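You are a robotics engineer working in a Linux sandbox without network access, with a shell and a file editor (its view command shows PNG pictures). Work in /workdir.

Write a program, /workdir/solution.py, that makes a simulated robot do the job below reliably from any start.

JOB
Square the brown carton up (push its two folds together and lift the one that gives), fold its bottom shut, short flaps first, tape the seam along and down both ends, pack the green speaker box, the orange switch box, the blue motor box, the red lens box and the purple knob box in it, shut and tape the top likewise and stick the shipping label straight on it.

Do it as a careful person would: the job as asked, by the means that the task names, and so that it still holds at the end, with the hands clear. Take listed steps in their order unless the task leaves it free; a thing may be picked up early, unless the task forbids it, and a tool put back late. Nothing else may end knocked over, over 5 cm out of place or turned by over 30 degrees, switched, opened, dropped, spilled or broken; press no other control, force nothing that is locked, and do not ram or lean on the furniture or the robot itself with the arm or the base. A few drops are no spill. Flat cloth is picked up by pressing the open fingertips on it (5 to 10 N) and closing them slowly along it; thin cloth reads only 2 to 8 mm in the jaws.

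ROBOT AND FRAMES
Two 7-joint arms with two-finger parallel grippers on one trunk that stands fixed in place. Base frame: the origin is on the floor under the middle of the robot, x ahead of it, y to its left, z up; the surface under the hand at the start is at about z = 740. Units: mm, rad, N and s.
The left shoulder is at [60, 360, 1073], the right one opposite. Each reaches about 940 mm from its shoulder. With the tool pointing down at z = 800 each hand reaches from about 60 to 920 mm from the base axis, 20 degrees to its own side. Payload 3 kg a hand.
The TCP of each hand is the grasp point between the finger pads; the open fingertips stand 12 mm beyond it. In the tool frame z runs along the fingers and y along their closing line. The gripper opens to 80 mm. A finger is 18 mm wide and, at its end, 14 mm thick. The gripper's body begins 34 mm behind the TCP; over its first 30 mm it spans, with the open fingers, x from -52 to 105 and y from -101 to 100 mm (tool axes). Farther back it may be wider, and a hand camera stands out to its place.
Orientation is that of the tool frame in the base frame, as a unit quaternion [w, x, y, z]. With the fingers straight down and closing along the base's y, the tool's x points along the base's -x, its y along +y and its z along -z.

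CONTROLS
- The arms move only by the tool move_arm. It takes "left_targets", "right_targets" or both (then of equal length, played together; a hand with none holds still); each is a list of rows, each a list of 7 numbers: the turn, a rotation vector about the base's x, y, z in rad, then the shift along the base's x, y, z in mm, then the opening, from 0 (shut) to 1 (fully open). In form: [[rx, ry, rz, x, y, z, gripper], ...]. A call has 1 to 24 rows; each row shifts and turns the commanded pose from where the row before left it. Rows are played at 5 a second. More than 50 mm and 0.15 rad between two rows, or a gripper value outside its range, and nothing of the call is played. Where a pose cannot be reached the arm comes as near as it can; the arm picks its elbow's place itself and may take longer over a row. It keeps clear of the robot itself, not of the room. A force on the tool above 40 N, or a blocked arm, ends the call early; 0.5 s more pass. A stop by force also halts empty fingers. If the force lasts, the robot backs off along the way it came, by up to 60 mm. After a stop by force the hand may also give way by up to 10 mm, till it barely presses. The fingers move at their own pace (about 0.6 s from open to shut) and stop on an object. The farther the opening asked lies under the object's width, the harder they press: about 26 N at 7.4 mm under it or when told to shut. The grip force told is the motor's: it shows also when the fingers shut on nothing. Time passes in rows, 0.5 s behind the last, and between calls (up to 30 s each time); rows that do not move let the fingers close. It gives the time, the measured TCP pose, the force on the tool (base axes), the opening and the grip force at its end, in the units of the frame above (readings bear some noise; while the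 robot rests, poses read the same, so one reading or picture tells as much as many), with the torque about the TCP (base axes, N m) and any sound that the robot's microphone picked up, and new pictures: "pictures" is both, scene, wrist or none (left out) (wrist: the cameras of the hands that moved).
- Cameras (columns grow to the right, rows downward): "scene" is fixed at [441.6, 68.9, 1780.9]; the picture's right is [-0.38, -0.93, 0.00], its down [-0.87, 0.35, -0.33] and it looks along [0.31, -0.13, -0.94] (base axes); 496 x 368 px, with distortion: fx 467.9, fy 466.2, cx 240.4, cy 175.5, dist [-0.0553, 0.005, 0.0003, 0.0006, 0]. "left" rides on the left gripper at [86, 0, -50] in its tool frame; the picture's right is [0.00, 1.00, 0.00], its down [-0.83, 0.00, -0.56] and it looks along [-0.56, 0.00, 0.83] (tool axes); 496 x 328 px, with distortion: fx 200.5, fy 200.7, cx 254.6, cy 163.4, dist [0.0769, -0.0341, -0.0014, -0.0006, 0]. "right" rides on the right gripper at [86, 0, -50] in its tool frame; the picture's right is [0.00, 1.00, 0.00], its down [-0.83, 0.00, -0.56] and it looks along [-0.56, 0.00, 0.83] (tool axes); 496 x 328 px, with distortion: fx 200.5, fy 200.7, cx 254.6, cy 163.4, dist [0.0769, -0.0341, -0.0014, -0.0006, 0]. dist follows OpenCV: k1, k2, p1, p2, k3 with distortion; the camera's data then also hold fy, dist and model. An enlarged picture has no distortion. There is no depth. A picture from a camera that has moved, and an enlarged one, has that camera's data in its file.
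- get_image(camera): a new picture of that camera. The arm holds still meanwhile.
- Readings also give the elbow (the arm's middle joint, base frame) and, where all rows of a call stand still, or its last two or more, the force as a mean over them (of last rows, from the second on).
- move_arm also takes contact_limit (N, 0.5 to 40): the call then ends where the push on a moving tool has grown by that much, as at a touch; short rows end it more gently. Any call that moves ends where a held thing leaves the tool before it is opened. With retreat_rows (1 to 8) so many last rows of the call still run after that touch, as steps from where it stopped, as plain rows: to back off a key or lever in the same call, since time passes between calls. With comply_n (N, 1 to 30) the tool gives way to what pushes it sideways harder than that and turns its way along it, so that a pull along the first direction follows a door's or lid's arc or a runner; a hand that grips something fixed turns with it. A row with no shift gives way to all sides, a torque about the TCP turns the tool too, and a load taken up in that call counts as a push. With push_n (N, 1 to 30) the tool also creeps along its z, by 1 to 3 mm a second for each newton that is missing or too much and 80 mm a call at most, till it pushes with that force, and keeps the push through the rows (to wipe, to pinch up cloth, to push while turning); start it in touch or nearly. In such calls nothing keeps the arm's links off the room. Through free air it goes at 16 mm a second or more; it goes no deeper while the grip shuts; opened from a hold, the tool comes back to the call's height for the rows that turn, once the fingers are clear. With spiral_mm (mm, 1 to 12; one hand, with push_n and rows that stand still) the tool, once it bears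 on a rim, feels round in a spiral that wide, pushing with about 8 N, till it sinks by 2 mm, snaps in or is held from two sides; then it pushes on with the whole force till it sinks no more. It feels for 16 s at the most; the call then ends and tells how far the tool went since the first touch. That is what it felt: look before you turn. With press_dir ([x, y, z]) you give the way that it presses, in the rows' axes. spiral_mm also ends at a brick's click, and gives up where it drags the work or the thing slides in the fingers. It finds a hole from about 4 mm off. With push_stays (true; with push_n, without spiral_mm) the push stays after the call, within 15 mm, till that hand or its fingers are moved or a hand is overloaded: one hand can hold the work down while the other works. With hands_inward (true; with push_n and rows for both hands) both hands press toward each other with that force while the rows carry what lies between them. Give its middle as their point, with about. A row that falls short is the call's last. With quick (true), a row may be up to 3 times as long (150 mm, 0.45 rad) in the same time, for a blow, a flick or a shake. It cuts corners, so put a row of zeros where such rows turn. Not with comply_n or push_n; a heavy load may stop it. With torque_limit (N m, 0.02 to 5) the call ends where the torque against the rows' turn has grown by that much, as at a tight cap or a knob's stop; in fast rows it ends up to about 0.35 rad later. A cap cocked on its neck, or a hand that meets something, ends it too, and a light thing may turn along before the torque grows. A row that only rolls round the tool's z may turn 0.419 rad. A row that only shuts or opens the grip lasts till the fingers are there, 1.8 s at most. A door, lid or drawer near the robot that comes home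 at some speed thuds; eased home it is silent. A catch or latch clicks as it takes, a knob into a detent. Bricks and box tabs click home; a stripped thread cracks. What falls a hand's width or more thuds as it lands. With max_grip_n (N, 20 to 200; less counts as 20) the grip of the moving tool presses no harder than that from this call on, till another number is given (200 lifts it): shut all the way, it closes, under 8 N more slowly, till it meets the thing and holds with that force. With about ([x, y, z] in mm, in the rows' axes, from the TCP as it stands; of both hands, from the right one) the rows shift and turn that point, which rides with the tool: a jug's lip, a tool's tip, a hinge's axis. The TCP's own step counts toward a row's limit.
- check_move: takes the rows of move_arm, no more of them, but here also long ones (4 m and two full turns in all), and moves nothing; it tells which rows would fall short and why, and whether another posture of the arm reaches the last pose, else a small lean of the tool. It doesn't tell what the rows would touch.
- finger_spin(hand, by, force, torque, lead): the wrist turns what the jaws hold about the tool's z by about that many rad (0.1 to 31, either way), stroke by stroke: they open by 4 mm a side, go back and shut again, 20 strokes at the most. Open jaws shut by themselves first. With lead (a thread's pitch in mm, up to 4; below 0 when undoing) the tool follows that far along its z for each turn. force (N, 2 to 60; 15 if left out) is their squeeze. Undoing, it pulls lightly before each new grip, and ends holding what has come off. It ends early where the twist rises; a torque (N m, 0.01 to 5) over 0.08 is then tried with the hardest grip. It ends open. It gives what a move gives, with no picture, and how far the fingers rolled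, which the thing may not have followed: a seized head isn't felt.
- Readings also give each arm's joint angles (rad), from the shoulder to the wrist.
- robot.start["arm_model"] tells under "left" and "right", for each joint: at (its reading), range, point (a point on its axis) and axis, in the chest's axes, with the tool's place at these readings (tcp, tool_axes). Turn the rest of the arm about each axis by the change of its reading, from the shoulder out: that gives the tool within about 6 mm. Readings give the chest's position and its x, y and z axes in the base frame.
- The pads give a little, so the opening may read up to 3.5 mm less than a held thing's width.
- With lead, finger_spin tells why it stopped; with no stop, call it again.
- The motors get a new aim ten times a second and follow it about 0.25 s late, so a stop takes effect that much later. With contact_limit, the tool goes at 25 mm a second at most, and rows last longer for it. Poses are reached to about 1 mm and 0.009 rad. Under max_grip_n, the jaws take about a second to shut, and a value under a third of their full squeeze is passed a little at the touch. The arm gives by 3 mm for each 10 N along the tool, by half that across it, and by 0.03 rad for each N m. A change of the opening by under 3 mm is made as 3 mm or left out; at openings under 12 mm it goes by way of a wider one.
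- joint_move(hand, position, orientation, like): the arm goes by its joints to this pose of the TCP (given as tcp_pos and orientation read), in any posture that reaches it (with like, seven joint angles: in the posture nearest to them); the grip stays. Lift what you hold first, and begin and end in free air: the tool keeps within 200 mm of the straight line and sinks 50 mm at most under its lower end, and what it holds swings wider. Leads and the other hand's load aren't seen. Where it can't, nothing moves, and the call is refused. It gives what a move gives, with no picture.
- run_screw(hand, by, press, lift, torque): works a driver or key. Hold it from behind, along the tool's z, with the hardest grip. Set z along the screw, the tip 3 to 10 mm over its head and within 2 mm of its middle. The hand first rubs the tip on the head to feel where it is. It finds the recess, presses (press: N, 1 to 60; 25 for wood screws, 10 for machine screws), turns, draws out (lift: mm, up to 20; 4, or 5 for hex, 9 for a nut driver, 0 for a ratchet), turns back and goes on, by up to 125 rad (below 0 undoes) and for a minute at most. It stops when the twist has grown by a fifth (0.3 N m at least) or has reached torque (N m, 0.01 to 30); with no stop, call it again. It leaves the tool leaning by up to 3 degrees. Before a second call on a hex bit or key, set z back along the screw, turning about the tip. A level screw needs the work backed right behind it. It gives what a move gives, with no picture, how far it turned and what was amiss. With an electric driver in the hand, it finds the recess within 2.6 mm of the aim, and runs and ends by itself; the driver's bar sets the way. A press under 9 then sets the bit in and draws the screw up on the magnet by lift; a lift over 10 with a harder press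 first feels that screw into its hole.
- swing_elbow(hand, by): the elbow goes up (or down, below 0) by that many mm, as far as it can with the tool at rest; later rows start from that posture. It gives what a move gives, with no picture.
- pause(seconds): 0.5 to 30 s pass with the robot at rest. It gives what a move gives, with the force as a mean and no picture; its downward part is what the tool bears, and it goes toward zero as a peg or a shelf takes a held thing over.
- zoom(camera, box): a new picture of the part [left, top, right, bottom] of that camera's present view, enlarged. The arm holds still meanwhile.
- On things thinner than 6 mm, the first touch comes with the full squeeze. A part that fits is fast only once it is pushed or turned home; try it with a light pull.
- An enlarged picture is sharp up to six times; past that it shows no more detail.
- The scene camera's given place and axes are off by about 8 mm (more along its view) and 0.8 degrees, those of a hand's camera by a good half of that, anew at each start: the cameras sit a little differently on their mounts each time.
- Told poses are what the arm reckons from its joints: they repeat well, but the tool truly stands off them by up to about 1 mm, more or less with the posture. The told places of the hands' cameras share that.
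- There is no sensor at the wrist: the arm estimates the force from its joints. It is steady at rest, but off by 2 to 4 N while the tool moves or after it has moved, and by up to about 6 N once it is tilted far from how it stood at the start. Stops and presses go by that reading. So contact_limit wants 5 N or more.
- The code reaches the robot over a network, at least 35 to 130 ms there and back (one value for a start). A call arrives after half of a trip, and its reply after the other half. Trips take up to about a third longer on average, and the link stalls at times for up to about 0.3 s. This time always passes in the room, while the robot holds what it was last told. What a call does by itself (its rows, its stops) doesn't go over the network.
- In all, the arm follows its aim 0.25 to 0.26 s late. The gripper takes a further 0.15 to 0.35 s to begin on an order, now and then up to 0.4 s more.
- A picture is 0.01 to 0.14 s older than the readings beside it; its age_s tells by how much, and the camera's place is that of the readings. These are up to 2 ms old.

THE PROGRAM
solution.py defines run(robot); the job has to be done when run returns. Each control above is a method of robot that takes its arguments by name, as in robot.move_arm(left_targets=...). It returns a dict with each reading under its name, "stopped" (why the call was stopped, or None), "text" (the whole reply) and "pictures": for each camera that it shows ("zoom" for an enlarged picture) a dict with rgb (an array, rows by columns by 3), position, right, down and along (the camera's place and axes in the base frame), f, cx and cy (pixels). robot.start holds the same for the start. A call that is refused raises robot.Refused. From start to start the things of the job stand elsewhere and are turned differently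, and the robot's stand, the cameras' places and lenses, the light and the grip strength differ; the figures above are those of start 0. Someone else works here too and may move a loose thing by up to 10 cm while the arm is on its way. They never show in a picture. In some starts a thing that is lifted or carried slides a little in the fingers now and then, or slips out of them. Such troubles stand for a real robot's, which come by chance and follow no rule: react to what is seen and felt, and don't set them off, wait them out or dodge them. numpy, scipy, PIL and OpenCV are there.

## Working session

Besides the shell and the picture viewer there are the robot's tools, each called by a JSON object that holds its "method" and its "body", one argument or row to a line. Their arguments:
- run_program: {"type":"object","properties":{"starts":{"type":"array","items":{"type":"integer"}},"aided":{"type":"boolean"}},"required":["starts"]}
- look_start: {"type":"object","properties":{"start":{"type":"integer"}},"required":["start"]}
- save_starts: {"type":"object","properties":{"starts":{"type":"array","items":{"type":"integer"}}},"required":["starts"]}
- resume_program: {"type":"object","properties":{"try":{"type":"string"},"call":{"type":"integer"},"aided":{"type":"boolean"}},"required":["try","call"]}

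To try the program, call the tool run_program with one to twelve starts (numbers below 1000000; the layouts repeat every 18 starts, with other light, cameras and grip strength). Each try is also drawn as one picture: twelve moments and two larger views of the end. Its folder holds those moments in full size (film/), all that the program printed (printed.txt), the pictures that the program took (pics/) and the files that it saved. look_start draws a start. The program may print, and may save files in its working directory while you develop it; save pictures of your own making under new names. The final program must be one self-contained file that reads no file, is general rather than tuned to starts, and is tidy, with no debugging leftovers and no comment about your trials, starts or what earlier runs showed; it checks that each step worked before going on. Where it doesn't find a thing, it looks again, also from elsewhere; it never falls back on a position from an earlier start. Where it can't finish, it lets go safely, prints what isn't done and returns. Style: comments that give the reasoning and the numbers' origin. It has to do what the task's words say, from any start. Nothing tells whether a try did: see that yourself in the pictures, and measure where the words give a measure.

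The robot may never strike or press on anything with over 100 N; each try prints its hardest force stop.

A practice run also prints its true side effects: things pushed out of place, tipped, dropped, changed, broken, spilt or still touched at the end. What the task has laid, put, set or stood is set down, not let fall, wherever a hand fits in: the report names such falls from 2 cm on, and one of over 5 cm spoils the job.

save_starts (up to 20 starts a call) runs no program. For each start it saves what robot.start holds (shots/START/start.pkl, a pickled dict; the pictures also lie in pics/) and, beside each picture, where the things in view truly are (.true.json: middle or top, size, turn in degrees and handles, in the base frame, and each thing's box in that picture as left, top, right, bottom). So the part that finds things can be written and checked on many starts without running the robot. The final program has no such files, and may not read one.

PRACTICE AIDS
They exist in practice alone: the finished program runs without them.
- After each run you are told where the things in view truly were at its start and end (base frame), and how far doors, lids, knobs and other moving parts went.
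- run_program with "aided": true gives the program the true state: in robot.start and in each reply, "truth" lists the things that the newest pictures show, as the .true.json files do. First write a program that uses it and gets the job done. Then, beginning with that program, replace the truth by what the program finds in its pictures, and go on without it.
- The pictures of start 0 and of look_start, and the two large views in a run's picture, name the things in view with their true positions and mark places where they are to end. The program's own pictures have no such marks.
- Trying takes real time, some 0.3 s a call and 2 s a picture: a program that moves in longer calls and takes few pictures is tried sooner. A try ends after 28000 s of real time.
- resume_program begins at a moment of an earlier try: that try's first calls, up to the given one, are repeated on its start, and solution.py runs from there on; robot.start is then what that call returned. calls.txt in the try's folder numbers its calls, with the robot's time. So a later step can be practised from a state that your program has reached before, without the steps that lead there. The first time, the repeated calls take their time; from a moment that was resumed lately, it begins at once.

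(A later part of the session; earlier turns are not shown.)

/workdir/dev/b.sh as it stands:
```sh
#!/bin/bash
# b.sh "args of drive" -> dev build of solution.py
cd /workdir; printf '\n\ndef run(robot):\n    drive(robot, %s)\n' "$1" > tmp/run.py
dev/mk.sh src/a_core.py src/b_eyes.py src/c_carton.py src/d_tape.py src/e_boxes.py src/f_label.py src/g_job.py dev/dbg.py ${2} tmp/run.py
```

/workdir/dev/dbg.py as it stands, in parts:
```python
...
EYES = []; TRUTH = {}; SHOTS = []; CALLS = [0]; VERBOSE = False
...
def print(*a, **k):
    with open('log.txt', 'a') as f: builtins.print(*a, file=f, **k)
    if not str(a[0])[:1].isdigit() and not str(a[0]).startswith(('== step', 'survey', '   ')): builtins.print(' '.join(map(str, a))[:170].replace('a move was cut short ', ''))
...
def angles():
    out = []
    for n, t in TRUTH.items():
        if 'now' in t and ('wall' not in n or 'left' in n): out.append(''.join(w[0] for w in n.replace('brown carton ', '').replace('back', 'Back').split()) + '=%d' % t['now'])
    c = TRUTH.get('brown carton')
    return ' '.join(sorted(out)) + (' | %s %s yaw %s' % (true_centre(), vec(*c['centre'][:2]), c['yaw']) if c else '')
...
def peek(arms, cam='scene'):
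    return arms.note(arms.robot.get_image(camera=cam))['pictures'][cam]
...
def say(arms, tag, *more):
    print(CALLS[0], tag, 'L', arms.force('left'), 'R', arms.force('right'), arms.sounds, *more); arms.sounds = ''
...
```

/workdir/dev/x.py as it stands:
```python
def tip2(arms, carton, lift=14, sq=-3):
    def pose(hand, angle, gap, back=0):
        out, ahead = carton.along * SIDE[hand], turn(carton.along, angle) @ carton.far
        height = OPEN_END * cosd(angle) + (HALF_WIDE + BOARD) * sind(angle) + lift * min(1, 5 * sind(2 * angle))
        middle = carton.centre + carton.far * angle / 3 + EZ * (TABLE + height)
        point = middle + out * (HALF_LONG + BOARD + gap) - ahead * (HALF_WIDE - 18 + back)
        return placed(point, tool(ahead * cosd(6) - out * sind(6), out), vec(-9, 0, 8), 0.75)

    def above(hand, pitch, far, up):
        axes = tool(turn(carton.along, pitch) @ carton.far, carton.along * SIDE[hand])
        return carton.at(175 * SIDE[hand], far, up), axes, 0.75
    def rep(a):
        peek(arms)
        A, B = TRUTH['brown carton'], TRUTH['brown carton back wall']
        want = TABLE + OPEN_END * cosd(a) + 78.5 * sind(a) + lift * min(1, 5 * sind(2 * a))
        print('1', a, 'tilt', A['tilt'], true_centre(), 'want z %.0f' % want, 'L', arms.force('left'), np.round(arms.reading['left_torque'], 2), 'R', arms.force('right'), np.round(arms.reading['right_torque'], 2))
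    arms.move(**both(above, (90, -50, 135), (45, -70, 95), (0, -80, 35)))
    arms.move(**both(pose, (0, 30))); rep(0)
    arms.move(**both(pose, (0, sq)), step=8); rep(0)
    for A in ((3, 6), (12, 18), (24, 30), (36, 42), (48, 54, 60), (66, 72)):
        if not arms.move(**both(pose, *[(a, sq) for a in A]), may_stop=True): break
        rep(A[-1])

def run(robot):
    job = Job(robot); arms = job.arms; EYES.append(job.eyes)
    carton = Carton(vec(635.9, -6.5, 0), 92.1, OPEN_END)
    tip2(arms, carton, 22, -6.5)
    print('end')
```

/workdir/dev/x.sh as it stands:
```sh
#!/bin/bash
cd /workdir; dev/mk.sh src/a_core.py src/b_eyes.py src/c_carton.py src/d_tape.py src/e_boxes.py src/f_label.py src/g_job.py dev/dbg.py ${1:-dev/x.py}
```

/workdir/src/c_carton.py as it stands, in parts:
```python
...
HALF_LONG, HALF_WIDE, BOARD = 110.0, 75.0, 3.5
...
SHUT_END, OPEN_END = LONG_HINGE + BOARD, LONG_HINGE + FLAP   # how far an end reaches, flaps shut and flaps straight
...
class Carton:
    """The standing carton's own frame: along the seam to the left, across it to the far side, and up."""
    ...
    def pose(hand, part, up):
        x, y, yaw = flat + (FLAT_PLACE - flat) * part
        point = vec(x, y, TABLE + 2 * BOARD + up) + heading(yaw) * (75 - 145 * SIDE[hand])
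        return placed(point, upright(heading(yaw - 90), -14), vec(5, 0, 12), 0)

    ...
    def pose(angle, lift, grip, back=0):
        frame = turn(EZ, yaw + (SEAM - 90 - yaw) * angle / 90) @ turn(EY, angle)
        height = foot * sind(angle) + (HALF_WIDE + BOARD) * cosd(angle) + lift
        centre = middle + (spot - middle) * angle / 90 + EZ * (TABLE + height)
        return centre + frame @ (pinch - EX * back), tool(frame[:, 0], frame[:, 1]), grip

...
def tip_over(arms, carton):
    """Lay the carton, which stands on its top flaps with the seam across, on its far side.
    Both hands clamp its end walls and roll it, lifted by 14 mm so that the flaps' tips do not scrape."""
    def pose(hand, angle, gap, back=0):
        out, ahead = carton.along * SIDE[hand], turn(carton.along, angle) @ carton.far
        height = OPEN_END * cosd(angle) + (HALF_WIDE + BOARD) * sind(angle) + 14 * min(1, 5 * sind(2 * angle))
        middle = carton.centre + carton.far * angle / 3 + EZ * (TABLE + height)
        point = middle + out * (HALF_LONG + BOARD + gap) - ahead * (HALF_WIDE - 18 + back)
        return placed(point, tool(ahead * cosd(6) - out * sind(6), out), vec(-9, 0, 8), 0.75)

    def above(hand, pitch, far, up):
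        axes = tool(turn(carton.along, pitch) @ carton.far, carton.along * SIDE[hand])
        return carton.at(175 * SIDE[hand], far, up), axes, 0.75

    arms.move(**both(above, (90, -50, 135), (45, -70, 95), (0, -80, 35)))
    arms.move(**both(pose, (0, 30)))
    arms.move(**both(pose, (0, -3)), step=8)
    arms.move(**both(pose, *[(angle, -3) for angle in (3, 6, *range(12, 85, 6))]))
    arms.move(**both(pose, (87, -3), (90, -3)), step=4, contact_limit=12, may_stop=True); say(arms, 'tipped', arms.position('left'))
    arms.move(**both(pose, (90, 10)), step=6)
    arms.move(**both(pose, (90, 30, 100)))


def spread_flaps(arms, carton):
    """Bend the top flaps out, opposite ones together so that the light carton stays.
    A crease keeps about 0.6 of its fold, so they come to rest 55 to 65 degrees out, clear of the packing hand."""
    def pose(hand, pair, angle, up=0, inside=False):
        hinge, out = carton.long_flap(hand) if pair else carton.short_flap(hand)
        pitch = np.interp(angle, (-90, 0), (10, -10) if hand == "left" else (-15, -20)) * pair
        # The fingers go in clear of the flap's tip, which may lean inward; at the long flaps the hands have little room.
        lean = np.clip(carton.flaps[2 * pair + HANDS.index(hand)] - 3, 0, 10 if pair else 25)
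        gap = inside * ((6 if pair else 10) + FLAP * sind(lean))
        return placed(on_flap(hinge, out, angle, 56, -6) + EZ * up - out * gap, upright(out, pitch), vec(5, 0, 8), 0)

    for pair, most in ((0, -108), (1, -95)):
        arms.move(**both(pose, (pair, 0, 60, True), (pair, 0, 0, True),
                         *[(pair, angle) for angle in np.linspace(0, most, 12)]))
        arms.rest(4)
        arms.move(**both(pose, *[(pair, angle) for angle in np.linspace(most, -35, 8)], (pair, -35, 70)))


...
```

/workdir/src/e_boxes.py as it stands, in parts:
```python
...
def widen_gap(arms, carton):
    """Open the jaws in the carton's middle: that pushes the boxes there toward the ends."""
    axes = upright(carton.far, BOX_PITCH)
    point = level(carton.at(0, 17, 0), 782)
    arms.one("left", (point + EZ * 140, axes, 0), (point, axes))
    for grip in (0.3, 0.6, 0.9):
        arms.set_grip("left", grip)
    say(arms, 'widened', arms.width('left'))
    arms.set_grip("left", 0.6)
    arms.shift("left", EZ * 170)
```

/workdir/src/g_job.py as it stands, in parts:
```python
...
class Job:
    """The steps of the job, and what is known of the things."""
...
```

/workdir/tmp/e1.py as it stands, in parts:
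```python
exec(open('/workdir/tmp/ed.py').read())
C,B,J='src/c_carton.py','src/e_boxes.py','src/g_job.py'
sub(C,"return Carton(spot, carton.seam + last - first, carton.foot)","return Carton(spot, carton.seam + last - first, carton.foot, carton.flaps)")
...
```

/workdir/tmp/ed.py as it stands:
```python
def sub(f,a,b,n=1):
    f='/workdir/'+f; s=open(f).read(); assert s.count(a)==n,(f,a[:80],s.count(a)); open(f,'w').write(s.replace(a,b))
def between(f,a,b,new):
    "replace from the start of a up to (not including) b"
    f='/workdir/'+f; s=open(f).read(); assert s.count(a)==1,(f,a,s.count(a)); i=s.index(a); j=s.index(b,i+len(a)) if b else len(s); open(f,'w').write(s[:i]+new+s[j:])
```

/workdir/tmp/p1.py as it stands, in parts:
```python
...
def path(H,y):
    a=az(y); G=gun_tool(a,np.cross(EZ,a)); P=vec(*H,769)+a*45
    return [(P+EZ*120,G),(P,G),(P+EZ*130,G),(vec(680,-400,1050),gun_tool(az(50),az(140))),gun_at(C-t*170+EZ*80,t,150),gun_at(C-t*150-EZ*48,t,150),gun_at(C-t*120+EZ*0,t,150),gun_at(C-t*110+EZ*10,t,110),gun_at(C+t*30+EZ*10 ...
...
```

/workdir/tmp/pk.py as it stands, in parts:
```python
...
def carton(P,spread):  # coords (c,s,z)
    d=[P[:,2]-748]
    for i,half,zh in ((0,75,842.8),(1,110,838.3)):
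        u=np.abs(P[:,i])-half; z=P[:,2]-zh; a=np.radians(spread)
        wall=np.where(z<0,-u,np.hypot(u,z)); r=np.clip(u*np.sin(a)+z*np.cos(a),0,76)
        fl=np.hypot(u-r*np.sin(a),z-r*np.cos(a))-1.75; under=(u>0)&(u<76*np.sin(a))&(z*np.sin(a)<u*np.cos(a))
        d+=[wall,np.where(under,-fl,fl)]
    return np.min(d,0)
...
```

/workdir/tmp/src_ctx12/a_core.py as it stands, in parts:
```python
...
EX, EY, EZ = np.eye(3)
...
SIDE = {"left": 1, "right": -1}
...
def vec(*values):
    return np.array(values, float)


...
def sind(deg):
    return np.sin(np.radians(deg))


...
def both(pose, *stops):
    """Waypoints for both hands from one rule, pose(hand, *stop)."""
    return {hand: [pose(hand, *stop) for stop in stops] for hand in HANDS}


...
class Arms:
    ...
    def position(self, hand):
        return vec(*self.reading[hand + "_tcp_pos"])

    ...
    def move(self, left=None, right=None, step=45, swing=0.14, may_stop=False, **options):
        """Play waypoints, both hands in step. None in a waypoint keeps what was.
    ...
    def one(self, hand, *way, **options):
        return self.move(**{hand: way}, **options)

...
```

```bash
cd /workdir && cat tmp/ed.py && cp -r src tmp/src_ctx13 && python3 - <<'EOF'
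import sys; sys.path.insert(0,'tmp')
from ed import *
s=open('src/c_carton.py').read()
s=s.replace('''    Both hands clamp its end walls and roll it, lifted by 14 mm so that the flaps' tips do not scrape."""''',
'''    Both hands clamp its end walls with some 12 N, which friction needs to hold it at one point a side,
    and roll it, lifted by 20 mm so that the flaps' tips do not scrape. A touch on the table ends the roll."""''')
s=s.replace("+ 14 * min(1, 5 * sind(2 * angle))","+ 20 * min(1, 5 * sind(2 * angle))")
old=s[s.index("    arms.move(**both(pose, (0, -3)), step=8)\n    arms.move(**both(pose, *[(angle, -3)"):s.index("def spread_flaps")]
new='''    arms.move(**both(pose, (0, -6)), step=8)
    arms.move(**both(pose, *[(angle, -6) for angle in (3, *range(6, 85, 6), 87, 90)]), contact_limit=15, may_stop=True); say(arms, 'tipped', arms.position('left'))
    for away, up, step in ((16, 0, 6), (20, 100, 45)):
        arms.move(**both(lambda hand: (arms.aim[hand][0] + carton.along * away * SIDE[hand] + EZ * up, None), ()), step=step)


'''
s=s.replace(old,new)
s=s.replace('''    def pose(hand, angle, gap, back=0):
        out, ahead = carton.along''','''    def pose(hand, angle, gap):
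        out, ahead = carton.along''').replace("- ahead * (HALF_WIDE - 18 + back)","- ahead * (HALF_WIDE - 18)")
open('src/c_carton.py','w').write(s)
s=open('src/e_boxes.py').read()
s=s.replace('''    arms.one("left", (point + EZ * 140, axes, 0), (point, axes))
    for grip''','''    arms.one("left", (point + EZ * 140, axes, 0), (point + EZ * 65, axes))
    arms.one("left", (point, axes), step=10, contact_limit=12)
    for grip''')
open('src/e_boxes.py','w').write(s)
EOF
diff -r tmp/src_ctx13 src; ls runs/080_start4023; cat src/d_tape.py
```

```text
def sub(f,a,b,n=1):
    f='/workdir/'+f; s=open(f).read(); assert s.count(a)==n,(f,a[:80],s.count(a)); open(f,'w').write(s.replace(a,b))
def between(f,a,b,new):
    "replace from the start of a up to (not including) b"
    f='/workdir/'+f; s=open(f).read(); assert s.count(a)==1,(f,a,s.count(a)); i=s.index(a); j=s.index(b,i+len(a)) if b else len(s); open(f,'w').write(s[:i]+new+s[j:])
diff -r tmp/src_ctx13/c_carton.py src/c_carton.py
228,229c228,230
<     Both hands clamp its end walls and roll it, lifted by 14 mm so that the flaps' tips do not scrape."""
<     def pose(hand, angle, gap, back=0):
---
>     Both hands clamp its end walls with some 12 N, which friction needs to hold it at one point a side,
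>     and roll it, lifted by 20 mm so that the flaps' tips do not scrape. A touch on the table ends the roll."""
>     def pose(hand, angle, gap):
231c232
<         height = OPEN_END * cosd(angle) + (HALF_WIDE + BOARD) * sind(angle) + 14 * min(1, 5 * sind(2 * angle))
---
>         height = OPEN_END * cosd(angle) + (HALF_WIDE + BOARD) * sind(angle) + 20 * min(1, 5 * sind(2 * angle))
233c234
<         point = middle + out * (HALF_LONG + BOARD + gap) - ahead * (HALF_WIDE - 18 + back)
---
>         point = middle + out * (HALF_LONG + BOARD + gap) - ahead * (HALF_WIDE - 18)
242,246c243,246
<     arms.move(**both(pose, (0, -3)), step=8)
<     arms.move(**both(pose, *[(angle, -3) for angle in (3, 6, *range(12, 85, 6))]))
<     arms.move(**both(pose, (87, -3), (90, -3)), step=4, contact_limit=12, may_stop=True); say(arms, 'tipped', arms.position('left'))
<     arms.move(**both(pose, (90, 10)), step=6)
<     arms.move(**both(pose, (90, 30, 100)))
---
>     arms.move(**both(pose, (0, -6)), step=8)
>     arms.move(**both(pose, *[(angle, -6) for angle in (3, *range(6, 85, 6), 87, 90)]), contact_limit=15, may_stop=True); say(arms, 'tipped', arms.position('left'))
>     for away, up, step in ((16, 0, 6), (20, 100, 45)):
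>         arms.move(**both(lambda hand: (arms.aim[hand][0] + carton.along * away * SIDE[hand] + EZ * up, None), ()), step=step)
diff -r tmp/src_ctx13/e_boxes.py src/e_boxes.py
259c259,260
<     arms.one("left", (point + EZ * 140, axes, 0), (point, axes))
---
>     arms.one("left", (point + EZ * 140, axes, 0), (point + EZ * 65, axes))
>     arms.one("left", (point, axes), step=10, contact_limit=12)
calls.txt
film
film.png
log.txt
pics
printed.txt
solution.py
states.pkl
views.pkl


# ---------------------------------------------------------------- the tape gun

# The gun lies on its side plate. In its own frame x runs from the handle's middle to the head,
# y toward the roll's side and z away from the plate. These are its measures in that frame.
GUN_GRASP, GUN_BUTT, GUN_ROLL, GUN_ROLLER = vec(45, 0, 0), vec(-42, 0, 0), vec(130, 25, 0), vec(234, -35, 0)
ROLL_RADIUS, ROLLER_RADIUS = 55.0, 12.5
GUN_LEVEL = TABLE + 29   # the height of its middle as it lies
# The hand leans 26 degrees toward the gun's head: so its body rests on the handle and the gun cannot pivot.
GUN_HOLD = upright(EX, 26)


def disc(centre, radius, heights):
    return vec(*[centre + heading(angle) * radius + EZ * z for angle in range(0, 360, 20) for z in heights])


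HANDLE = block((-58, 69), (-8.5, 8.5), (-16, 16))
HUB, ROLL = disc(GUN_ROLL, 34, (24,)), disc(GUN_ROLL, ROLL_RADIUS, (-24, 24))


def gun_frame(yaw, dip=0, roll=0):
    """The gun's axes: turned to a bearing, its head dipped, and rolled so that its roll goes down."""
    return turn(EZ, yaw) @ turn(EY, dip) @ turn(EX, -roll)


def gun_shape(numbers):
    """The red parts of the lying gun: its handle, and the hub of its roll."""
    return posed([HANDLE + EZ * GUN_LEVEL, HUB + EZ * GUN_LEVEL], *numbers)


def find_gun(view):
    """x, y and yaw of the lying gun, from any two red patches that lie about as far apart as handle and hub."""
    red = blobs(coloured(view, "red"), 60)
    middles = [middle_of(view, blob, GUN_LEVEL + 15) for blob in red]
    guesses = [(*handle[:2], bearing_of(hub - handle) - bearing_of(GUN_ROLL))
               for handle, hub in itertools.permutations(middles, 2) if 90 < np.linalg.norm(hub - handle) < 170]
    return best_fit([view], [filled(view, red)], gun_shape, guesses)


def carrying(point, *angles):
    """The hand's waypoint for the gun's grasp point and its yaw, dip and roll."""
    return point, gun_frame(*angles) @ GUN_HOLD


def gun_grasp(gun, up=0, twist=0):
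    return carrying(level(gun, GUN_LEVEL + up) + heading(gun[2]) * GUN_GRASP[0], gun[2] + twist)


def within_reach(gun):
    """The wrist cannot turn the camera nearer than 16 degrees to straight away from the shoulder.
    Where the gun points further right, the closing jaws swing it by what is missing."""
    grasp = gun_grasp(gun)[0]
    yaw = max(gun[2], bearing_of(grasp - SHOULDER["right"]) + 16)
    return np.r_[(grasp - heading(yaw) * GUN_GRASP[0])[:2], yaw]


def turn_elbow_in(arms):
    """Only in this posture does the right wrist's range span both the gun's place and the seam."""
    arms.home("right")
    arms.one("right", carrying(vec(680, -400, 1050), 100))
    arms.posture("right", *carrying(vec(680, -400, 1050), 60), (1.3, 0.8, -1.45, 2.0, 1.1, 1.3, 0.95))


def take_gun(arms, eyes, gun):
    """Look at the gun once more from above it and grasp it. Gives its place as it lies in the jaws."""
    turn_elbow_in(arms)
    arms.one("right", gun_grasp(within_reach(gun), 220, 12) + (1.0,))
    gun, share = find_gun(eyes.view("right")); say(arms, 'gun', gun, share, gun_truth(), J(arms, 'right'))
    if share < 0.6:
        raise Trouble("the tape gun is not where it was")
    gun = within_reach(gun)
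    arms.one("right", gun_grasp(gun, 120, 8) + (0.6,), gun_grasp(gun, 35))
    if not arms.one("right", gun_grasp(gun), step=5, contact_limit=20, may_stop=True) \
            and arms.position("right")[2] > GUN_LEVEL + 4:
        raise Trouble("the fingers came down on the tape gun")
    arms.set_grip("right", 0); say(arms, 'gun gripped', arms.width('right'), J(arms, 'right'))
    if not 17 < arms.width("right") < 28:   # the handle reads 22 mm
        raise Trouble("the fingers missed the tape gun's handle")
    arms.shift("right", EZ * 35, step=10)
    return gun


def carry_gun(arms, *way):
    """Gently: the gun's weight lies far ahead of the jaws."""
    arms.one("right", *way, step=30, swing=0.1)


def low_way(gun, carton):
    """The grasp point and yaw of the gun on its way from its place to the carton, which it travels low:
    back from beside the label's feeder, then round to the carton's right end."""
    place, (x, y, _) = level(gun) + heading(gun[2]) * GUN_GRASP[0], carton.centre
    return [(place, gun[2]), (vec(x - 35, place[1], 0), 20), (vec(x + 20, y - 425, 0), 60), (vec(x + 40, y - 375, 0), 100)]


def carried_low(gun, carton):
    return [carrying(level(point, GUN_LEVEL + 35), yaw) for point, yaw in low_way(gun, carton)]


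def roll_way(carton):
    """There, over free table, it is rolled on edge; it rises just enough for the roll and the hand."""
    return [carrying(carton.centre + (10, -380, 850), 108, 10, 45), carrying(carton.centre + (25, -365, 900), SEAM, 30, 90)]


def lay_gun_down(arms, gun, carton):
    carry_gun(arms, *carried_low(gun, carton)[::-1])
    arms.one("right", gun_grasp(gun, 1), step=5, contact_limit=15, may_stop=True)
    arms.set_grip("right", 0.6)
    arms.one("right", gun_grasp(gun, 60), gun_grasp(gun, 220, 15))


def lay_strip(arms, eyes, gun, carton):
    """Bring the gun to the carton, tape the right end and the seam to beyond its middle, and come away.
    The tape sticks where the roller presses with 5 N or more. Rolled up the end wall, the gun would twist in
    the jaws, so it is pressed on there three times, for 20 mm each. On the top it rolls, and the tape snaps
    as the gun lifts."""
    def roller(point, dip):
        frame = gun_frame(carton.seam, dip, 90)
        return point - frame @ (GUN_ROLLER - GUN_GRASP), frame @ GUN_HOLD

    # The dips keep the handle so near to level that the press does not lever it out of the jaws,
    # and the blade off the card.
    def wall(depth, gap):
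        return roller(carton.at(-(HALF_LONG + BOARD + ROLLER_RADIUS + gap), 0, SHUT_END - depth + gap * 0.4), 37)

    def seam(along, gap):
        return roller(carton.at(along, 0, SHUT_END + ROLLER_RADIUS + gap), 70)

    def check_grip():
        # The hand's camera sees the hub from 60 mm away: a slide of 3 mm changes a tenth of it.
        now = coloured(eyes.view("right"), "red"); say(arms, 'in hand %.2f' % (np.sum(now & grasped) / np.sum(now | grasped)), piv(arms))
        if np.sum(now & grasped) < 0.8 * np.sum(now | grasped):
            raise Trouble("the tape gun has slid in the fingers")

    def press(pose, where, first, normal):
        # Edge in until the tape is heard to come off the roll, or the card pushes back firmly.
        arms.one("right", pose(where, first + 4), step=8)
        free = arms.force("right") @ normal
        for gap in np.arange(first, -17, -1.5):
            arms.sounds = ""
            arms.one("right", pose(where, gap), step=3)
            if "rip" in arms.sounds or arms.force("right") @ normal - free > 10:
                break
        say(arms, 'press %d %.1f' % (where, gap), free)
        return gap

    grasped = coloured(eyes.view("right"), "red")
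    carry_gun(arms, *carried_low(gun, carton), *roll_way(carton))
    way_back = roll_way(carton)[::-1]
    try:
        check_grip()
        carry_gun(arms, wall(42, 20))
        gap = 2
        for depth in (42, 25, 7):
            gap = press(wall, depth, gap + 3, -carton.along)
            arms.one("right", wall(depth, gap + 10), step=5)
        check_grip()
        arms.one("right", wall(-15, gap + 10), step=10)
        way_back = [seam(-150, 100), wall(-40, 50)] + way_back
        arms.one("right", seam(-104, 7), step=10, swing=0.06)
        gap = press(seam, -104, 2, EZ)
        for along in range(-84, 17, 20):
            arms.one("right", seam(along, gap - 2), step=7); say(arms, along)
        arms.one("right", seam(along, 100), step=20); say(arms, 'lifted', piv(arms))
    finally:
        if arms.holds("right", 15):
            arms.shift("right", EZ * 15)
            carry_gun(arms, *way_back)


# ---------------------------------------------------------------- a tape gun that has fallen

# The ways in which the gun can rest: the height of its handle's middle, its dip and its roll.
# On its plate, plate up, on roll and butt, on roll and roller, on butt and roller.
GUN_RESTS = (GUN_LEVEL, 0, 0), (GUN_LEVEL, 0, 180), (TABLE + 32, -20, 90), (TABLE + 168, 48, 90), (TABLE + 27, -8, -90)


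def find_fallen_gun(views):
    """The middle of the gun's handle and its yaw, dip and roll, from its red handle and its roll."""
    reds = [filled(view, blobs(coloured(view, "red"), 60)) for view in views]
    masks = [filled(view, blobs(red | coloured(view, "brown"), 60)) for view, red in zip(views, reds)]

    def shape(numbers):
        return [part @ gun_frame(*numbers[3:]).T + numbers[:3] for part in (HANDLE, ROLL)]

    def cover(numbers):
        # How much of the handle is red and of the roll brown. The plate may hide the roll: it counts less.
        handle, roll = shape(numbers)
        return np.mean([0.7 * share_of(red, view, handle) + 0.3 * share_of(mask, view, roll)
                        for view, red, mask in zip(views, reds, masks)])

    guesses = []
    for view, red in zip(views, reds):
        for blob, (z, dip, roll) in itertools.product(blobs(red), GUN_RESTS):
            (x, y), sides, yaw = cv2.minAreaRect(view.on_level(blob[:, 0], z)[:, :2].astype(np.float32))
            if 450 < x < 1050 and -900 < y < 50 and 60 < max(sides) < 200:
                guesses += [vec(x, y, z, yaw + 90 * (sides[1] > sides[0]) + back, dip, roll) for back in (0, 180)]
    fits = [fit(views, masks, shape, guess) for guess in sorted(guesses, key=cover)[-6:]]
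    return best_of([(numbers, share * cover(numbers)) for numbers, share in fits if TABLE < numbers[2] < TABLE + 250])


def over_gun(arms, point, camera):
    """Bring the open right hand, fingers down, over a point, with the camera toward a bearing from 90 to 380."""
    arms.home("right")
    first, last = arms.aim["right"][0], vec(min(point[0], 800), point[1], 970)
    arms.one("right", *[(first + (last - first) * part, upright(heading(180 + (camera - 180) * part)), 1.0)
                        for part in (0.5, 1)])


def close_on_gun(arms, point, axes, grip, least, most):
    """Go in along the fingers and shut them on a part that is between least and most mm thick."""
    arms.one("right", (point - axes[:, 2] * 70, axes, grip), (point - axes[:, 2] * 40, axes))
    arms.one("right", (point, axes), step=5, contact_limit=12)
    arms.set_grip("right", 0); say(arms, 'fallen gun gripped', arms.width('right'))
    if not least < arms.width("right") < most:
        raise Trouble("the fingers missed the fallen tape gun")


def retake_gun(arms, fallen, carton):
    """Take the gun that stands with its handle up just as it is held for taping, and carry it back from the carton."""
    point, axes = carrying(fallen[:3] + gun_frame(*fallen[3:]) @ GUN_GRASP, *fallen[3:])
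    turn_elbow_in(arms)
    arms.one("right", (level(point - axes[:, 2] * 80, 1070), axes, 0.6))
    close_on_gun(arms, point, axes, 0.6, 17, 28)
    arms.shift("right", EZ * 25, step=10)
    carry_gun(arms, *roll_way(carton)[::-1])


def topple_gun(arms, fallen, place):
    """Take the gun that stands on edge by the top of its roll, carry it to a free place,
    lean it far over toward its plate and let it sink onto that."""
    yaw, dip, _ = fallen[3:]
    frame = gun_frame(*fallen[3:])
    centre, axle = fallen[:3] + frame @ GUN_ROLL, frame[:, 2]
    edge = unit(np.cross(axle, EZ))
    camera = 170 + (bearing_of(edge) - 170) % 180
    # The gun that stands on its roll leaves room for the hand and its camera only between handle and roller.
    slant = dip - np.clip(dip, -25 if cosd(camera - yaw) < 0 else 10, 15) if frame[2, 1] < 0 else 0
    slanting = turn(heading(yaw + 90), slant)
    axes = slanting @ tool(np.cross(axle, edge), heading(camera))
    grasp = centre - axes[:, 2] * 35 - axle * 2
    over_gun(arms, grasp - axes[:, 2] * 120, camera)
    close_on_gun(arms, grasp, axes, 1.0, 42, 62)
    twist = np.clip(wrap(35 - yaw), 180 - camera, 370 - camera)

    def pose(part, lean, up):
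        # Leaning by 48 degrees, the hand's body is still 20 mm over the table and the roll's middle 57 mm.
        new = turn(EZ, twist * part) @ turn(edge, lean - np.degrees(np.arcsin(axle[2]))) @ slanting.T
        return level(centre + (place - centre) * part, TABLE + 57 + up) + new @ (grasp - centre), new @ axes

    arms.shift("right", EZ * 25, step=10)
    carry_gun(arms, *[pose(part, 0, 35) for part in (0, 0.25, 0.5, 0.75, 1)], pose(1, 48, 25))
    arms.one("right", pose(1, 48, 1), step=5, contact_limit=10, may_stop=True)
    arms.set_grip("right", 1.0)
    arms.shift("right", arms.aim["right"][1][:, 2] * -70, step=8)


def slide_gun(arms, fallen, way, label):
    """Pinch the top of the lying gun's handle and slide it along a way of (grasp point, yaw),
    as far as the wrist turns. So high a pinch keeps the hand's body above the label."""
    frame = gun_frame(*fallen[3:])
    yaw = (fallen[3] + 60) % 360 - 60
    butt_side = 180 * (yaw < 195)

    def clear_of_label(along):
        return min(np.linalg.norm(level(fallen[:3] + frame[:, 0] * along - label)), 110)

    along = max((40, 15, -10, -35), key=clear_of_label)
    point = fallen[:3] + frame[:, 0] * along + EZ * 17
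    over_gun(arms, point, yaw + butt_side)
    close_on_gun(arms, point, upright(heading(yaw + butt_side)), 0.6, 14, 38)
    # The gun first comes back from the feeder and the carton, and then turns.
    way = [(point, aim) for point, aim in way if aim < yaw + 25 and aim + butt_side > 95] or way[-1:]
    way.insert(0, (way[0][0], yaw))
    arms.one("right", *[(level(point, GUN_LEVEL + 17) + heading(aim) * (along - GUN_GRASP[0]),
                         upright(heading(aim + butt_side))) for point, aim in way], step=12, swing=0.06)
    arms.set_grip("right", 0.6)


def turn_gun(arms, fallen, place):
    """Lift the gun that lies plate up by its butt, so that it swings down between the fingers,
    and lay it down on its plate with its head at a place."""
    yaw, last_yaw, length = fallen[3], 20, GUN_ROLLER[0] + ROLLER_RADIUS - GUN_BUTT[0]
    butt = level(fallen[:3] + heading(yaw) * GUN_BUTT[0], GUN_LEVEL - 4)
    head = butt + heading(yaw) * length

    def pose(part, angle, lean=0, up=0):
        # The hand goes on an arc about the head; the angle is the gun's from plumb.
        ahead = heading(yaw + (last_yaw - yaw) * part)
        height = TABLE + 29 * sind(angle) + length * cosd(angle) + up
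        point = level(head + (place - head) * part, height) - ahead * length * sind(angle)
        return point, turn(np.cross(ahead, EZ), lean) @ upright(heading(yaw + (last_yaw + 180 - yaw) * part))

    over_gun(arms, butt, yaw)
    close_on_gun(arms, butt, upright(heading(yaw)), 0.6, 14, 30)
    carry_gun(arms, *[pose(0, angle) for angle in range(80, 29, -10)],
              *[pose(part, 20, 0, 45) for part in (0, 0.25, 0.5, 0.75, 1)]); say(arms, 'hangs', hang(arms))
    # Leaning the hand tips the gun past plumb, against the friction of the pads.
    carry_gun(arms, pose(1, 20, 50, 45)); say(arms, 'leans', hang(arms))
    carry_gun(arms, *[pose(1, angle, np.interp(angle, (45, 80), (50, 0))) for angle in range(20, 91, 5)]); say(arms, 'laid', hang(arms))
    arms.set_grip("right", 0.6)


def bare_spots(views, carton):
    """How many spots of the seam's right half and of the right end show tape in none of the views.
    Tape is a deeper orange than the card on both sides of it, unless the lamps glare on it:
    it raises (red - blue) / (red + blue) by 0.2 to 0.3, while bare card varies by 0.06."""
    def contrast(view, along, up):
        red, _, blue = np.moveaxis(cv2.blur(view.rgb.astype(np.float32), (3, 3)), 2, 0)
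        depth = (red - blue) / (red + blue + 1)
        tape, card = (np.median(sample(depth, view.project(vec(*[carton.at(along, far, up) for far in fars]))))
                      for fars in ((-12, -8, 8, 12), (-55, -45, 45, 55)))
        return tape - card

    on_top = [max(contrast(view, along, SHUT_END) for view in views) for along in range(-100, 11, 10)]
    on_end = [max(contrast(view, -HALF_LONG - BOARD, SHUT_END - down) for view in views if view.hand == "right")
              for down in (10, 30, 50)]
    note_contrast(vec(*on_top, *on_end))
    return sum(found < 0.1 for found in on_top + on_end)
```

```bash
cd /workdir && python3 - <<'EOF'
import sys; sys.path.insert(0,'tmp')
from ed import *
between('src/c_carton.py',"    for away, up, step in ((16, 0, 6)","def spread_flaps",'''    arms.move(**both(aside, (16, 0)), step=6)
    arms.move(**both(aside, (20, 100)))


''')
sub('src/c_carton.py','''    arms.move(**both(above, (90, -50, 135)''','''    def aside(hand, away, up):
        return arms.aim[hand][0] + carton.along * away * SIDE[hand] + EZ * up, None

    arms.move(**both(above, (90, -50, 135)''')
open('dev/x.py','w').write('''

def run(robot):
    job = Job(robot); arms = job.arms; EYES.append(job.eyes)
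    carton = Carton(vec(635.9, -6.5, 0), 92.1, OPEN_END)
    tip_over(arms, carton)
    print('end', peek(arms) and angles(), TRUTH['brown carton']['tilt'])
''')
EOF
dev/x.sh; sed -n 226,252p src/c_carton.py
```

```text
def tip_over(arms, carton):
    """Lay the carton, which stands on its top flaps with the seam across, on its far side.
    Both hands clamp its end walls with some 12 N, which friction needs to hold it at one point a side,
    and roll it, lifted by 20 mm so that the flaps' tips do not scrape. A touch on the table ends the roll."""
    def pose(hand, angle, gap):
        out, ahead = carton.along * SIDE[hand], turn(carton.along, angle) @ carton.far
        height = OPEN_END * cosd(angle) + (HALF_WIDE + BOARD) * sind(angle) + 20 * min(1, 5 * sind(2 * angle))
        middle = carton.centre + carton.far * angle / 3 + EZ * (TABLE + height)
        point = middle + out * (HALF_LONG + BOARD + gap) - ahead * (HALF_WIDE - 18)
        return placed(point, tool(ahead * cosd(6) - out * sind(6), out), vec(-9, 0, 8), 0.75)

    def above(hand, pitch, far, up):
        axes = tool(turn(carton.along, pitch) @ carton.far, carton.along * SIDE[hand])
        return carton.at(175 * SIDE[hand], far, up), axes, 0.75

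    def aside(hand, away, up):
        return arms.aim[hand][0] + carton.along * away * SIDE[hand] + EZ * up, None

    arms.move(**both(above, (90, -50, 135), (45, -70, 95), (0, -80, 35)))
    arms.move(**both(pose, (0, 30)))
    arms.move(**both(pose, (0, -6)), step=8)
    arms.move(**both(pose, *[(angle, -6) for angle in (3, *range(6, 85, 6), 87, 90)]), contact_limit=15, may_stop=True); say(arms, 'tipped', arms.position('left'))
    arms.move(**both(aside, (16, 0)), step=6)
    arms.move(**both(aside, (20, 100)))


def spread_flaps(arms, carton):
```

{"method": "resume_program", "body": {
  "try": "080_start4028",
  "call": 423,
  "aided": true
}}

```text
start 4028: the program ran to its end; ended at 734 s after 7 calls; force stops 0; side effects: none; picture: runs/084_start4028/film.png
truly, at the start (base frame, mm): brown carton middle [701.0, -19.0, 742.0], turned -104.0 degrees; green speaker box middle [806.0, 150.0, 757.0], turned -12.0 degrees; brown carton inside top [658.0, -8.0, 818.0], turned -104.0 degrees; orange switch box middle [634.0, 316.0, 757.0], turned -6.0 degrees; blue motor box middle [706.0, 162.0, 757.0], turned 3.0 degrees; red lens box middle [720.0, 312.0, 757.0], turned -85.0 degrees; purple knob box middle [809.0, 262.0, 757.0], turned 82.0 degrees; shipping label middle [870.0, -295.0, 815.0], turned -90.0 degrees; brown carton back bottom flap middle [578.0, -142.0, 751.0], turned to 0.0 degrees (shut 90.0, open 0.0); brown carton back wall middle [664.0, -164.0, 751.0], turned to 178.0 degrees (shut 90.0, open 0.0); brown carton front bottom flap middle [615.0, 3.0, 742.0], turned to 0.0 degrees (shut 90.0, open 0.0); brown carton left bottom flap middle [628.0, 36.0, 748.0], turned to 0.0 degrees (shut 90.0, open 0.0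); brown carton left wall middle [710.0, 15.0, 748.0], turned to 2.0 degrees (shut 90.0, open 0.0); brown carton back top flap middle [750.0, -186.0, 751.0], turned to 0.0 degrees (shut 90.0, open 0.0); brown carton front top flap middle [788.0, -41.0, 742.0], turned to 0.0 degrees (shut 90.0, open 0.0); brown carton left top flap middle [792.0, -6.0, 748.0], turned to 0.0 degrees (shut 90.0, open 0.0)
truly, at the end (base frame, mm): brown carton middle [666.0, -10.0, 742.0], turned 92.0 degrees; green speaker box middle [755.0, 300.0, 757.0], turned 25.0 degrees; orange switch box middle [634.0, 316.0, 757.0], turned -6.0 degrees; blue motor box middle [816.0, 230.0, 757.0], turned 25.0 degrees; red lens box middle [715.0, 379.0, 757.0], turned -156.0 degrees; purple knob box middle [815.0, 379.0, 757.0], turned 25.0 degrees; shipping label middle [870.0, -295.0, 815.0], turned -90.0 degrees; brown carton left wall middle [670.0, -119.0, 819.0], turned to 87.7 degrees (shut 90.0, open 0.0); brown carton right wall middle [662.0, 105.0, 819.0], turned to 87.7 degrees (shut 90.0, open 0.0); brown carton back wall middle [666.0, -4.0, 895.0], turned to 92.3 degrees (shut 90.0, open 0.0); brown carton right bottom flap middle [709.0, 68.0, 820.0], turned to 92.0 degrees (shut 90.0, open 0.0); brown carton left top flap middle [585.0, -122.0, 819.0], turned to -0.0 degrees (shut 90.0, open 0.0); brown carton right top flap middle [578.0, 102.0, 818.0], turned to 0.0 degrees (shut 90.0, open 0.0); brown carton back top flap middle [577.0, -7.0, 895.0], turned to 0.1 degrees (shut 90.0, open 0.0); brown carton back bottom flap middle [716.0, -3.0, 857.0], turned to 90.3 degrees (shut 90.0, open 0.0); brown carton front bottom flap middle [717.0, -8.0, 780.0], turned to 90.3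 degrees (shut 90.0, open 0.0)
truly, parts that move: brown carton back bottom flap turns from 90 (shut) to 0 (open) degrees: 0 at the start, 0 to 90.3 on the way, 90.3 at the end; brown carton back wall turns from 90 (shut) to 0 (open) degrees: 178 at the start, 92.3 to 178 on the way, 92.3 at the end; brown carton front bottom flap turns from 90 (shut) to 0 (open) degrees: 0 at the start, 0 to 90.3 on the way, 90.3 at the end; brown carton left bottom flap turns from 90 (shut) to 0 (open) degrees: 0 at the start, 0 to 90.5 on the way, 90 at the end; brown carton left wall turns from 90 (shut) to 0 (open) degrees: 2 at the start, 2 to 87.7 on the way, 87.7 at the end; brown carton back top flap turns from 90 (shut) to 0 (open) degrees: 0 at the start, 0 to 0.1 on the way, 0.1 at the end; brown carton front top flap turns from 90 (shut) to 0 (open) degrees: 0 at the start, 0 to 0 on the way, 0 at the end; brown carton left top flap turns from 90 (shut) to 0 (open) degrees: 0 at the start, 0 to 0 on the way, -0 at the end
end Bbf=90 Btf=0 fbf=90 lbf=90 ltf=0 lw=87 rbf=92 rtf=0 | [666.   -7.  818.5] [666. -10.] yaw 92.0 0
```

```bash
cd /workdir && python3 tmp/p5.py 12 2>&1 | tail -15; dev/b.sh "0, 99"; tail -3 solution.py
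```

```text
== step 0 find the things 7 calls t 12
== step 1 make room for the carton 35 calls t 76
== step 2 square the carton up 42 calls t 200
== step 3 stand it bottom up 13 calls t 230
== step 4 fold its bottom shut 17 calls t 301
== step 5 tape its bottom 150 calls t 604
== step 6 turn it over 39 calls t 686
tip_over:245 clear 213 (37,37) | l mar 0.12(q5) sig 0.223 err 0 ey 273 low 814 [ 0.35  0.46  0.17  2.53 -2.74  1.46  1.44] | r mar 0.09(q5) sig 0.221 err 0 ey 280 low 814 [ 0.31  0.46  0.18  2.54 -2.77  1.46  1.44]
tip_over:246 clear 141 (37,37) | l mar 0.13(q5) sig 0.223 err 0 ey 271 low 814 [ 0.38  0.49  0.21  2.47 -2.68  1.45  1.4 ] | r mar 0.11(q5) sig 0.221 err 0 ey 277 low 814 [ 0.35  0.49  0.22  2.49 -2.7   1.46  1.4 ]
== step 7 spread its top flaps 12 calls t 728
== step 8 pack the five boxes 93 calls t 885
== step 9 fold its top shut 24 calls t 969
== step 10 tape its top 150 calls t 1273
== step 11 stick the label on 41 calls t 1364
press_label:67 clear 22 (37,23) | l mar 0.83(q6) sig 0.113 err 0 ey 271 low 910 [ 0.33  0.54  0.31  2.    1.77  0.26 -2.28]

def run(robot):
    drive(robot, 0, 99)
```

{"method": "run_program", "body": {
  "starts": [5007,5008,5009,5010,5011,5012,5014,5015,5017,5019,5020,5021]
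}}

```text
start 5007: the program ran to its end; ended at 1476 s after 839 calls; force stops 0; side effects: none; picture: runs/085_start5007/film.png
truly, at the start (base frame, mm): brown carton middle [660.0, -35.0, 742.0], turned -92.0 degrees; green speaker box middle [651.0, 144.0, 757.0], turned -73.0 degrees; brown carton inside top [615.0, -34.0, 818.0], turned -92.0 degrees; orange switch box middle [777.0, 283.0, 757.0], turned 9.0 degrees; blue motor box middle [630.0, 250.0, 757.0], turned -9.0 degrees; red lens box middle [625.0, 378.0, 757.0], turned -11.0 degrees; purple knob box middle [786.0, 170.0, 757.0], turned -60.0 degrees; shipping label middle [887.0, -343.0, 815.0], turned -88.0 degrees; brown carton back bottom flap middle [567.0, -182.0, 751.0], turned to 0.0 degrees (shut 90.0, open 0.0); brown carton front bottom flap middle [571.0, -32.0, 742.0], turned to 0.0 degrees (shut 90.0, open 0.0); brown carton left bottom flap middle [576.0, 3.0, 748.0], turned to 0.0 degrees (shut 90.0, open 0.0); brown carton back wall middle [656.0, -185.0, 751.0], turned to 178.0 degrees (shut 90.0, open 0.0); brown carton left wall middle [661.0, 0.0, 748.0], turned to 2.0 degrees (shut 90.0, open 0.0); brown carton back top flap middle [745.0, -187.0, 751.0], turned to 0.0 degrees (shut 90.0, open 0.0); brown carton front top flap middle [749.0, -37.0, 742.0], turned to 0.0 degrees (shut 90.0, open 0.0); brown carton left top flap middle [746.0, -2.0, 748.0], turned to 0.0 degrees (shut 90.0, open 0.0)
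truly, at the end (base frame, mm): brown carton middle [723.0, 28.0, 792.0], turned -66.0 degrees; shipping label middle [622.0, -22.0, 845.0], turned 25.0 degrees; brown carton right top flap middle [683.0, -73.0, 839.0], turned to 89.8 degrees (shut 90.0, open 0.0); brown carton left top flap middle [625.0, 63.0, 839.0], turned to 89.8 degrees (shut 90.0, open 0.0); brown carton right wall middle [699.0, -108.0, 792.0], turned to 88.0 degrees (shut 90.0, open 0.0); brown carton left wall middle [608.0, 97.0, 792.0], turned to 88.0 degrees (shut 90.0, open 0.0); red tape gun middle [713.0, -486.0, 769.0], turned 2.0 degrees; brown carton back top flap middle [620.0, -23.0, 843.0], turned to 90.1 degrees (shut 90.0, open 0.0); brown carton front top flap middle [688.0, 13.0, 843.0], turned to 90.1 degrees (shut 90.0, open 0.0); label feeder middle [913.0, -342.0, 777.0], turned -88.0 degrees; brown carton back wall middle [585.0, -39.0, 792.0], turned to 92.0 degrees (shut 90.0, open 0.0)
truly, parts that move: brown carton back bottom flap turns from 90 (shut) to 0 (open) degrees: 0 at the start, -2.3 to 90.3 on the way, 90 at the end; brown carton front bottom flap turns from 90 (shut) to 0 (open) degrees: 0 at the start, 0 to 90.3 on the way, 90 at the end; brown carton left bottom flap turns from 90 (shut) to 0 (open) degrees: 0 at the start, 0 to 148.7 on the way, 89.7 at the end; brown carton back wall turns from 90 (shut) to 0 (open) degrees: 178 at the start, 45 to 178 on the way, 92 at the end; brown carton left wall turns from 90 (shut) to 0 (open) degrees: 2 at the start, 2 to 135 on the way, 88 at the end; brown carton back top flap turns from 90 (shut) to 0 (open) degrees: 0 at the start, -89.9 to 90.3 on the way, 90.1 at the end; brown carton front top flap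 turns from 90 (shut) to 0 (open) degrees: 0 at the start, -91.4 to 90.3 on the way, 90.1 at the end; brown carton left top flap turns from 90 (shut) to 0 (open) degrees: 0 at the start, -109 to 106.9 on the way, 89.8 at the end
DONE []

start 5008: the program ran to its end; ended at 1765 s after 1008 calls; force stops 0; side effects: none; picture: runs/085_start5008/film.png
truly, at the start (base frame, mm): brown carton middle [695.0, -23.0, 742.0], turned -91.0 degrees; green speaker box middle [569.0, 240.0, 757.0], turned 124.0 degrees; brown carton inside top [651.0, -22.0, 818.0], turned -91.0 degrees; orange switch box middle [627.0, 381.0, 757.0], turned 32.0 degrees; blue motor box middle [800.0, 323.0, 757.0], turned -111.0 degrees; red lens box middle [686.0, 258.0, 757.0], turned -84.0 degrees; purple knob box middle [765.0, 206.0, 757.0], turned 100.0 degrees; shipping label middle [931.0, -307.0, 815.0], turned -87.0 degrees; brown carton back bottom flap middle [605.0, -172.0, 751.0], turned to 0.0 degrees (shut 90.0, open 0.0); brown carton back wall middle [693.0, -173.0, 751.0], turned to 178.0 degrees (shut 90.0, open 0.0); brown carton front bottom flap middle [606.0, -22.0, 742.0], turned to 0.0 degrees (shut 90.0, open 0.0); brown carton left bottom flap middle [611.0, 13.0, 748.0], turned to 0.0 degrees (shut 90.0, open 0.0); brown carton left wall middle [696.0, 12.0, 748.0], turned to 2.0 degrees (shut 90.0, open 0.0); brown carton back top flap middle [782.0, -174.0, 751.0], turned to 0.0 degrees (shut 90.0, open 0.0); brown carton front top flap middle [784.0, -24.0, 742.0], turned to 0.0 degrees (shut 90.0, open 0.0); brown carton left top flap middle [781.0, 11.0, 748.0], turned to 0.0 degrees (shut 90.0, open 0.0)
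truly, at the end (base frame, mm): brown carton middle [730.0, 28.0, 792.0], turned -66.0 degrees; shipping label middle [625.0, -24.0, 845.0], turned 24.0 degrees; brown carton right top flap middle [690.0, -73.0, 839.0], turned to 89.7 degrees (shut 90.0, open 0.0); brown carton left top flap middle [632.0, 63.0, 839.0], turned to 89.7 degrees (shut 90.0, open 0.0); brown carton right wall middle [706.0, -107.0, 792.0], turned to 88.0 degrees (shut 90.0, open 0.0); brown carton left wall middle [616.0, 97.0, 792.0], turned to 88.0 degrees (shut 90.0, open 0.0); red tape gun middle [734.0, -478.0, 769.0], turned 3.0 degrees; brown carton back top flap middle [627.0, -23.0, 843.0], turned to 89.5 degrees (shut 90.0, open 0.0); brown carton front top flap middle [695.0, 13.0, 844.0], turned to 89.3 degrees (shut 90.0, open 0.0); brown carton back wall middle [592.0, -38.0, 792.0], turned to 92.0 degrees (shut 90.0, open 0.0); brown carton left bottom flap middle [632.0, 63.0, 745.0], turned to 89.7 degrees (shut 90.0, open 0.0); label feeder middle [957.0, -306.0, 777.0], turned -87.0 degrees
truly, parts that move: brown carton back bottom flap turns from 90 (shut) to 0 (open) degrees: 0 at the start, -2.3 to 90.4 on the way, 90 at the end; brown carton back wall turns from 90 (shut) to 0 (open) degrees: 178 at the start, 45 to 178 on the way, 92 at the end; brown carton front bottom flap turns from 90 (shut) to 0 (open) degrees: 0 at the start, 0 to 90.3 on the way, 90 at the end; brown carton left bottom flap turns from 90 (shut) to 0 (open) degrees: 0 at the start, 0 to 148.8 on the way, 89.7 at the end; brown carton left wall turns from 90 (shut) to 0 (open) degrees: 2 at the start, 2 to 135 on the way, 88 at the end; brown carton back top flap turns from 90 (shut)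 to 0 (open) degrees: 0 at the start, -90.1 to 89.6 on the way, 89.5 at the end; brown carton front top flap turns from 90 (shut) to 0 (open) degrees: 0 at the start, -91.5 to 89.4 on the way, 89.3 at the end; brown carton left top flap turns from 90 (shut) to 0 (open) degrees: 0 at the start, -108.9 to 107.4 on the way, 89.7 at the end
Drawing back: the red box has moved
Drawing back: (stopped in row 14 (left hand): the held thing left the tool; the commanded pose is now the measured one)
Drawing back: (stopped in row 20 (right hand): the held thing left the tool; the commanded pose is now the measured one)
Drawing back: (stopped in row 14 (right hand): the held thing left the tool; the commanded pose is now the measured one)
DONE []

start 5009: the program ran to its end; ended at 1539 s after 871 calls; force stops 0; side effects: none; picture: runs/085_start5009/film.png
truly, at the start (base frame, mm): brown carton middle [694.0, -45.0, 742.0], turned -95.0 degrees; green speaker box middle [584.0, 207.0, 757.0], turned 38.0 degrees; brown carton inside top [649.0, -41.0, 818.0], turned -95.0 degrees; orange switch box middle [600.0, 322.0, 757.0], turned -83.0 degrees; blue motor box middle [692.0, 162.0, 757.0], turned 10.0 degrees; red lens box middle [702.0, 268.0, 757.0], turned -7.0 degrees; purple knob box middle [821.0, 277.0, 757.0], turned -45.0 degrees; shipping label middle [897.0, -354.0, 815.0], turned -86.0 degrees; brown carton back bottom flap middle [592.0, -187.0, 751.0], turned to 0.0 degrees (shut 90.0, open 0.0); brown carton back wall middle [681.0, -194.0, 751.0], turned to 178.0 degrees (shut 90.0, open 0.0); brown carton front bottom flap middle [605.0, -37.0, 742.0], turned to 0.0 degrees (shut 90.0, open 0.0); brown carton back top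 flap middle [769.0, -202.0, 751.0], turned to 0.0 degrees (shut 90.0, open 0.0); brown carton left bottom flap middle [612.0, -3.0, 748.0], turned to 0.0 degrees (shut 90.0, open 0.0); brown carton left wall middle [697.0, -10.0, 748.0], turned to 2.0 degrees (shut 90.0, open 0.0); brown carton front top flap middle [782.0, -52.0, 742.0], turned to 0.0 degrees (shut 90.0, open 0.0); brown carton left top flap middle [781.0, -17.0, 748.0], turned to 0.0 degrees (shut 90.0, open 0.0)
truly, at the end (base frame, mm): brown carton middle [729.0, 28.0, 792.0], turned -66.0 degrees; shipping label middle [630.0, -23.0, 845.0], turned 24.0 degrees; brown carton right top flap middle [689.0, -73.0, 839.0], turned to 89.7 degrees (shut 90.0, open 0.0); brown carton left top flap middle [631.0, 63.0, 839.0], turned to 89.7 degrees (shut 90.0, open 0.0); brown carton right wall middle [705.0, -107.0, 792.0], turned to 88.1 degrees (shut 90.0, open 0.0); brown carton left wall middle [615.0, 97.0, 792.0], turned to 88.1 degrees (shut 90.0, open 0.0); brown carton back top flap middle [626.0, -23.0, 843.0], turned to 89.7 degrees (shut 90.0, open 0.0); brown carton front top flap middle [695.0, 13.0, 843.0], turned to 89.4 degrees (shut 90.0, open 0.0); brown carton back wall middle [591.0, -38.0, 792.0], turned to 91.9 degrees (shut 90.0, open 0.0); label feeder middle [923.0, -352.0, 777.0], turned -86.0 degrees; red tape gun middle [748.0, -545.0, 769.0], turned -1.0 degrees; leaflet middle [953.0, -36.0, 873.0], turned -85.0 degrees
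truly, parts that move: brown carton back bottom flap turns from 90 (shut) to 0 (open) degrees: 0 at the start, -2.2 to 90.3 on the way, 90 at the end; brown carton back wall turns from 90 (shut) to 0 (open) degrees: 178 at the start, 45 to 178 on the way, 91.9 at the end; brown carton front bottom flap turns from 90 (shut) to 0 (open) degrees: 0 at the start, 0 to 90.3 on the way, 90 at the end; brown carton back top flap turns from 90 (shut) to 0 (open) degrees: 0 at the start, -91 to 89.7 on the way, 89.7 at the end; brown carton left bottom flap turns from 90 (shut) to 0 (open) degrees: 0 at the start, 0 to 146.5 on the way, 89.7 at the end; brown carton left wall turns from 90 (shut) to 0 (open) degrees: 2 at the start, 2 to 135 on the way, 88.1 at the end; brown carton front top flap turns from 90 (shut) to 0 (open) degrees: 0 at the start, -91.2 to 89.6 on the way, 89.4 at the end; brown carton left top flap turns from 90 (shut) to 0 (open) degrees: 0 at the start, -108 to 107.3 on the way, 89.7 at the end
DONE []

start 5010: the program ran to its end; ended at 1730 s after 973 calls; force stops 0; side effects: none; picture: runs/085_start5010/film.png
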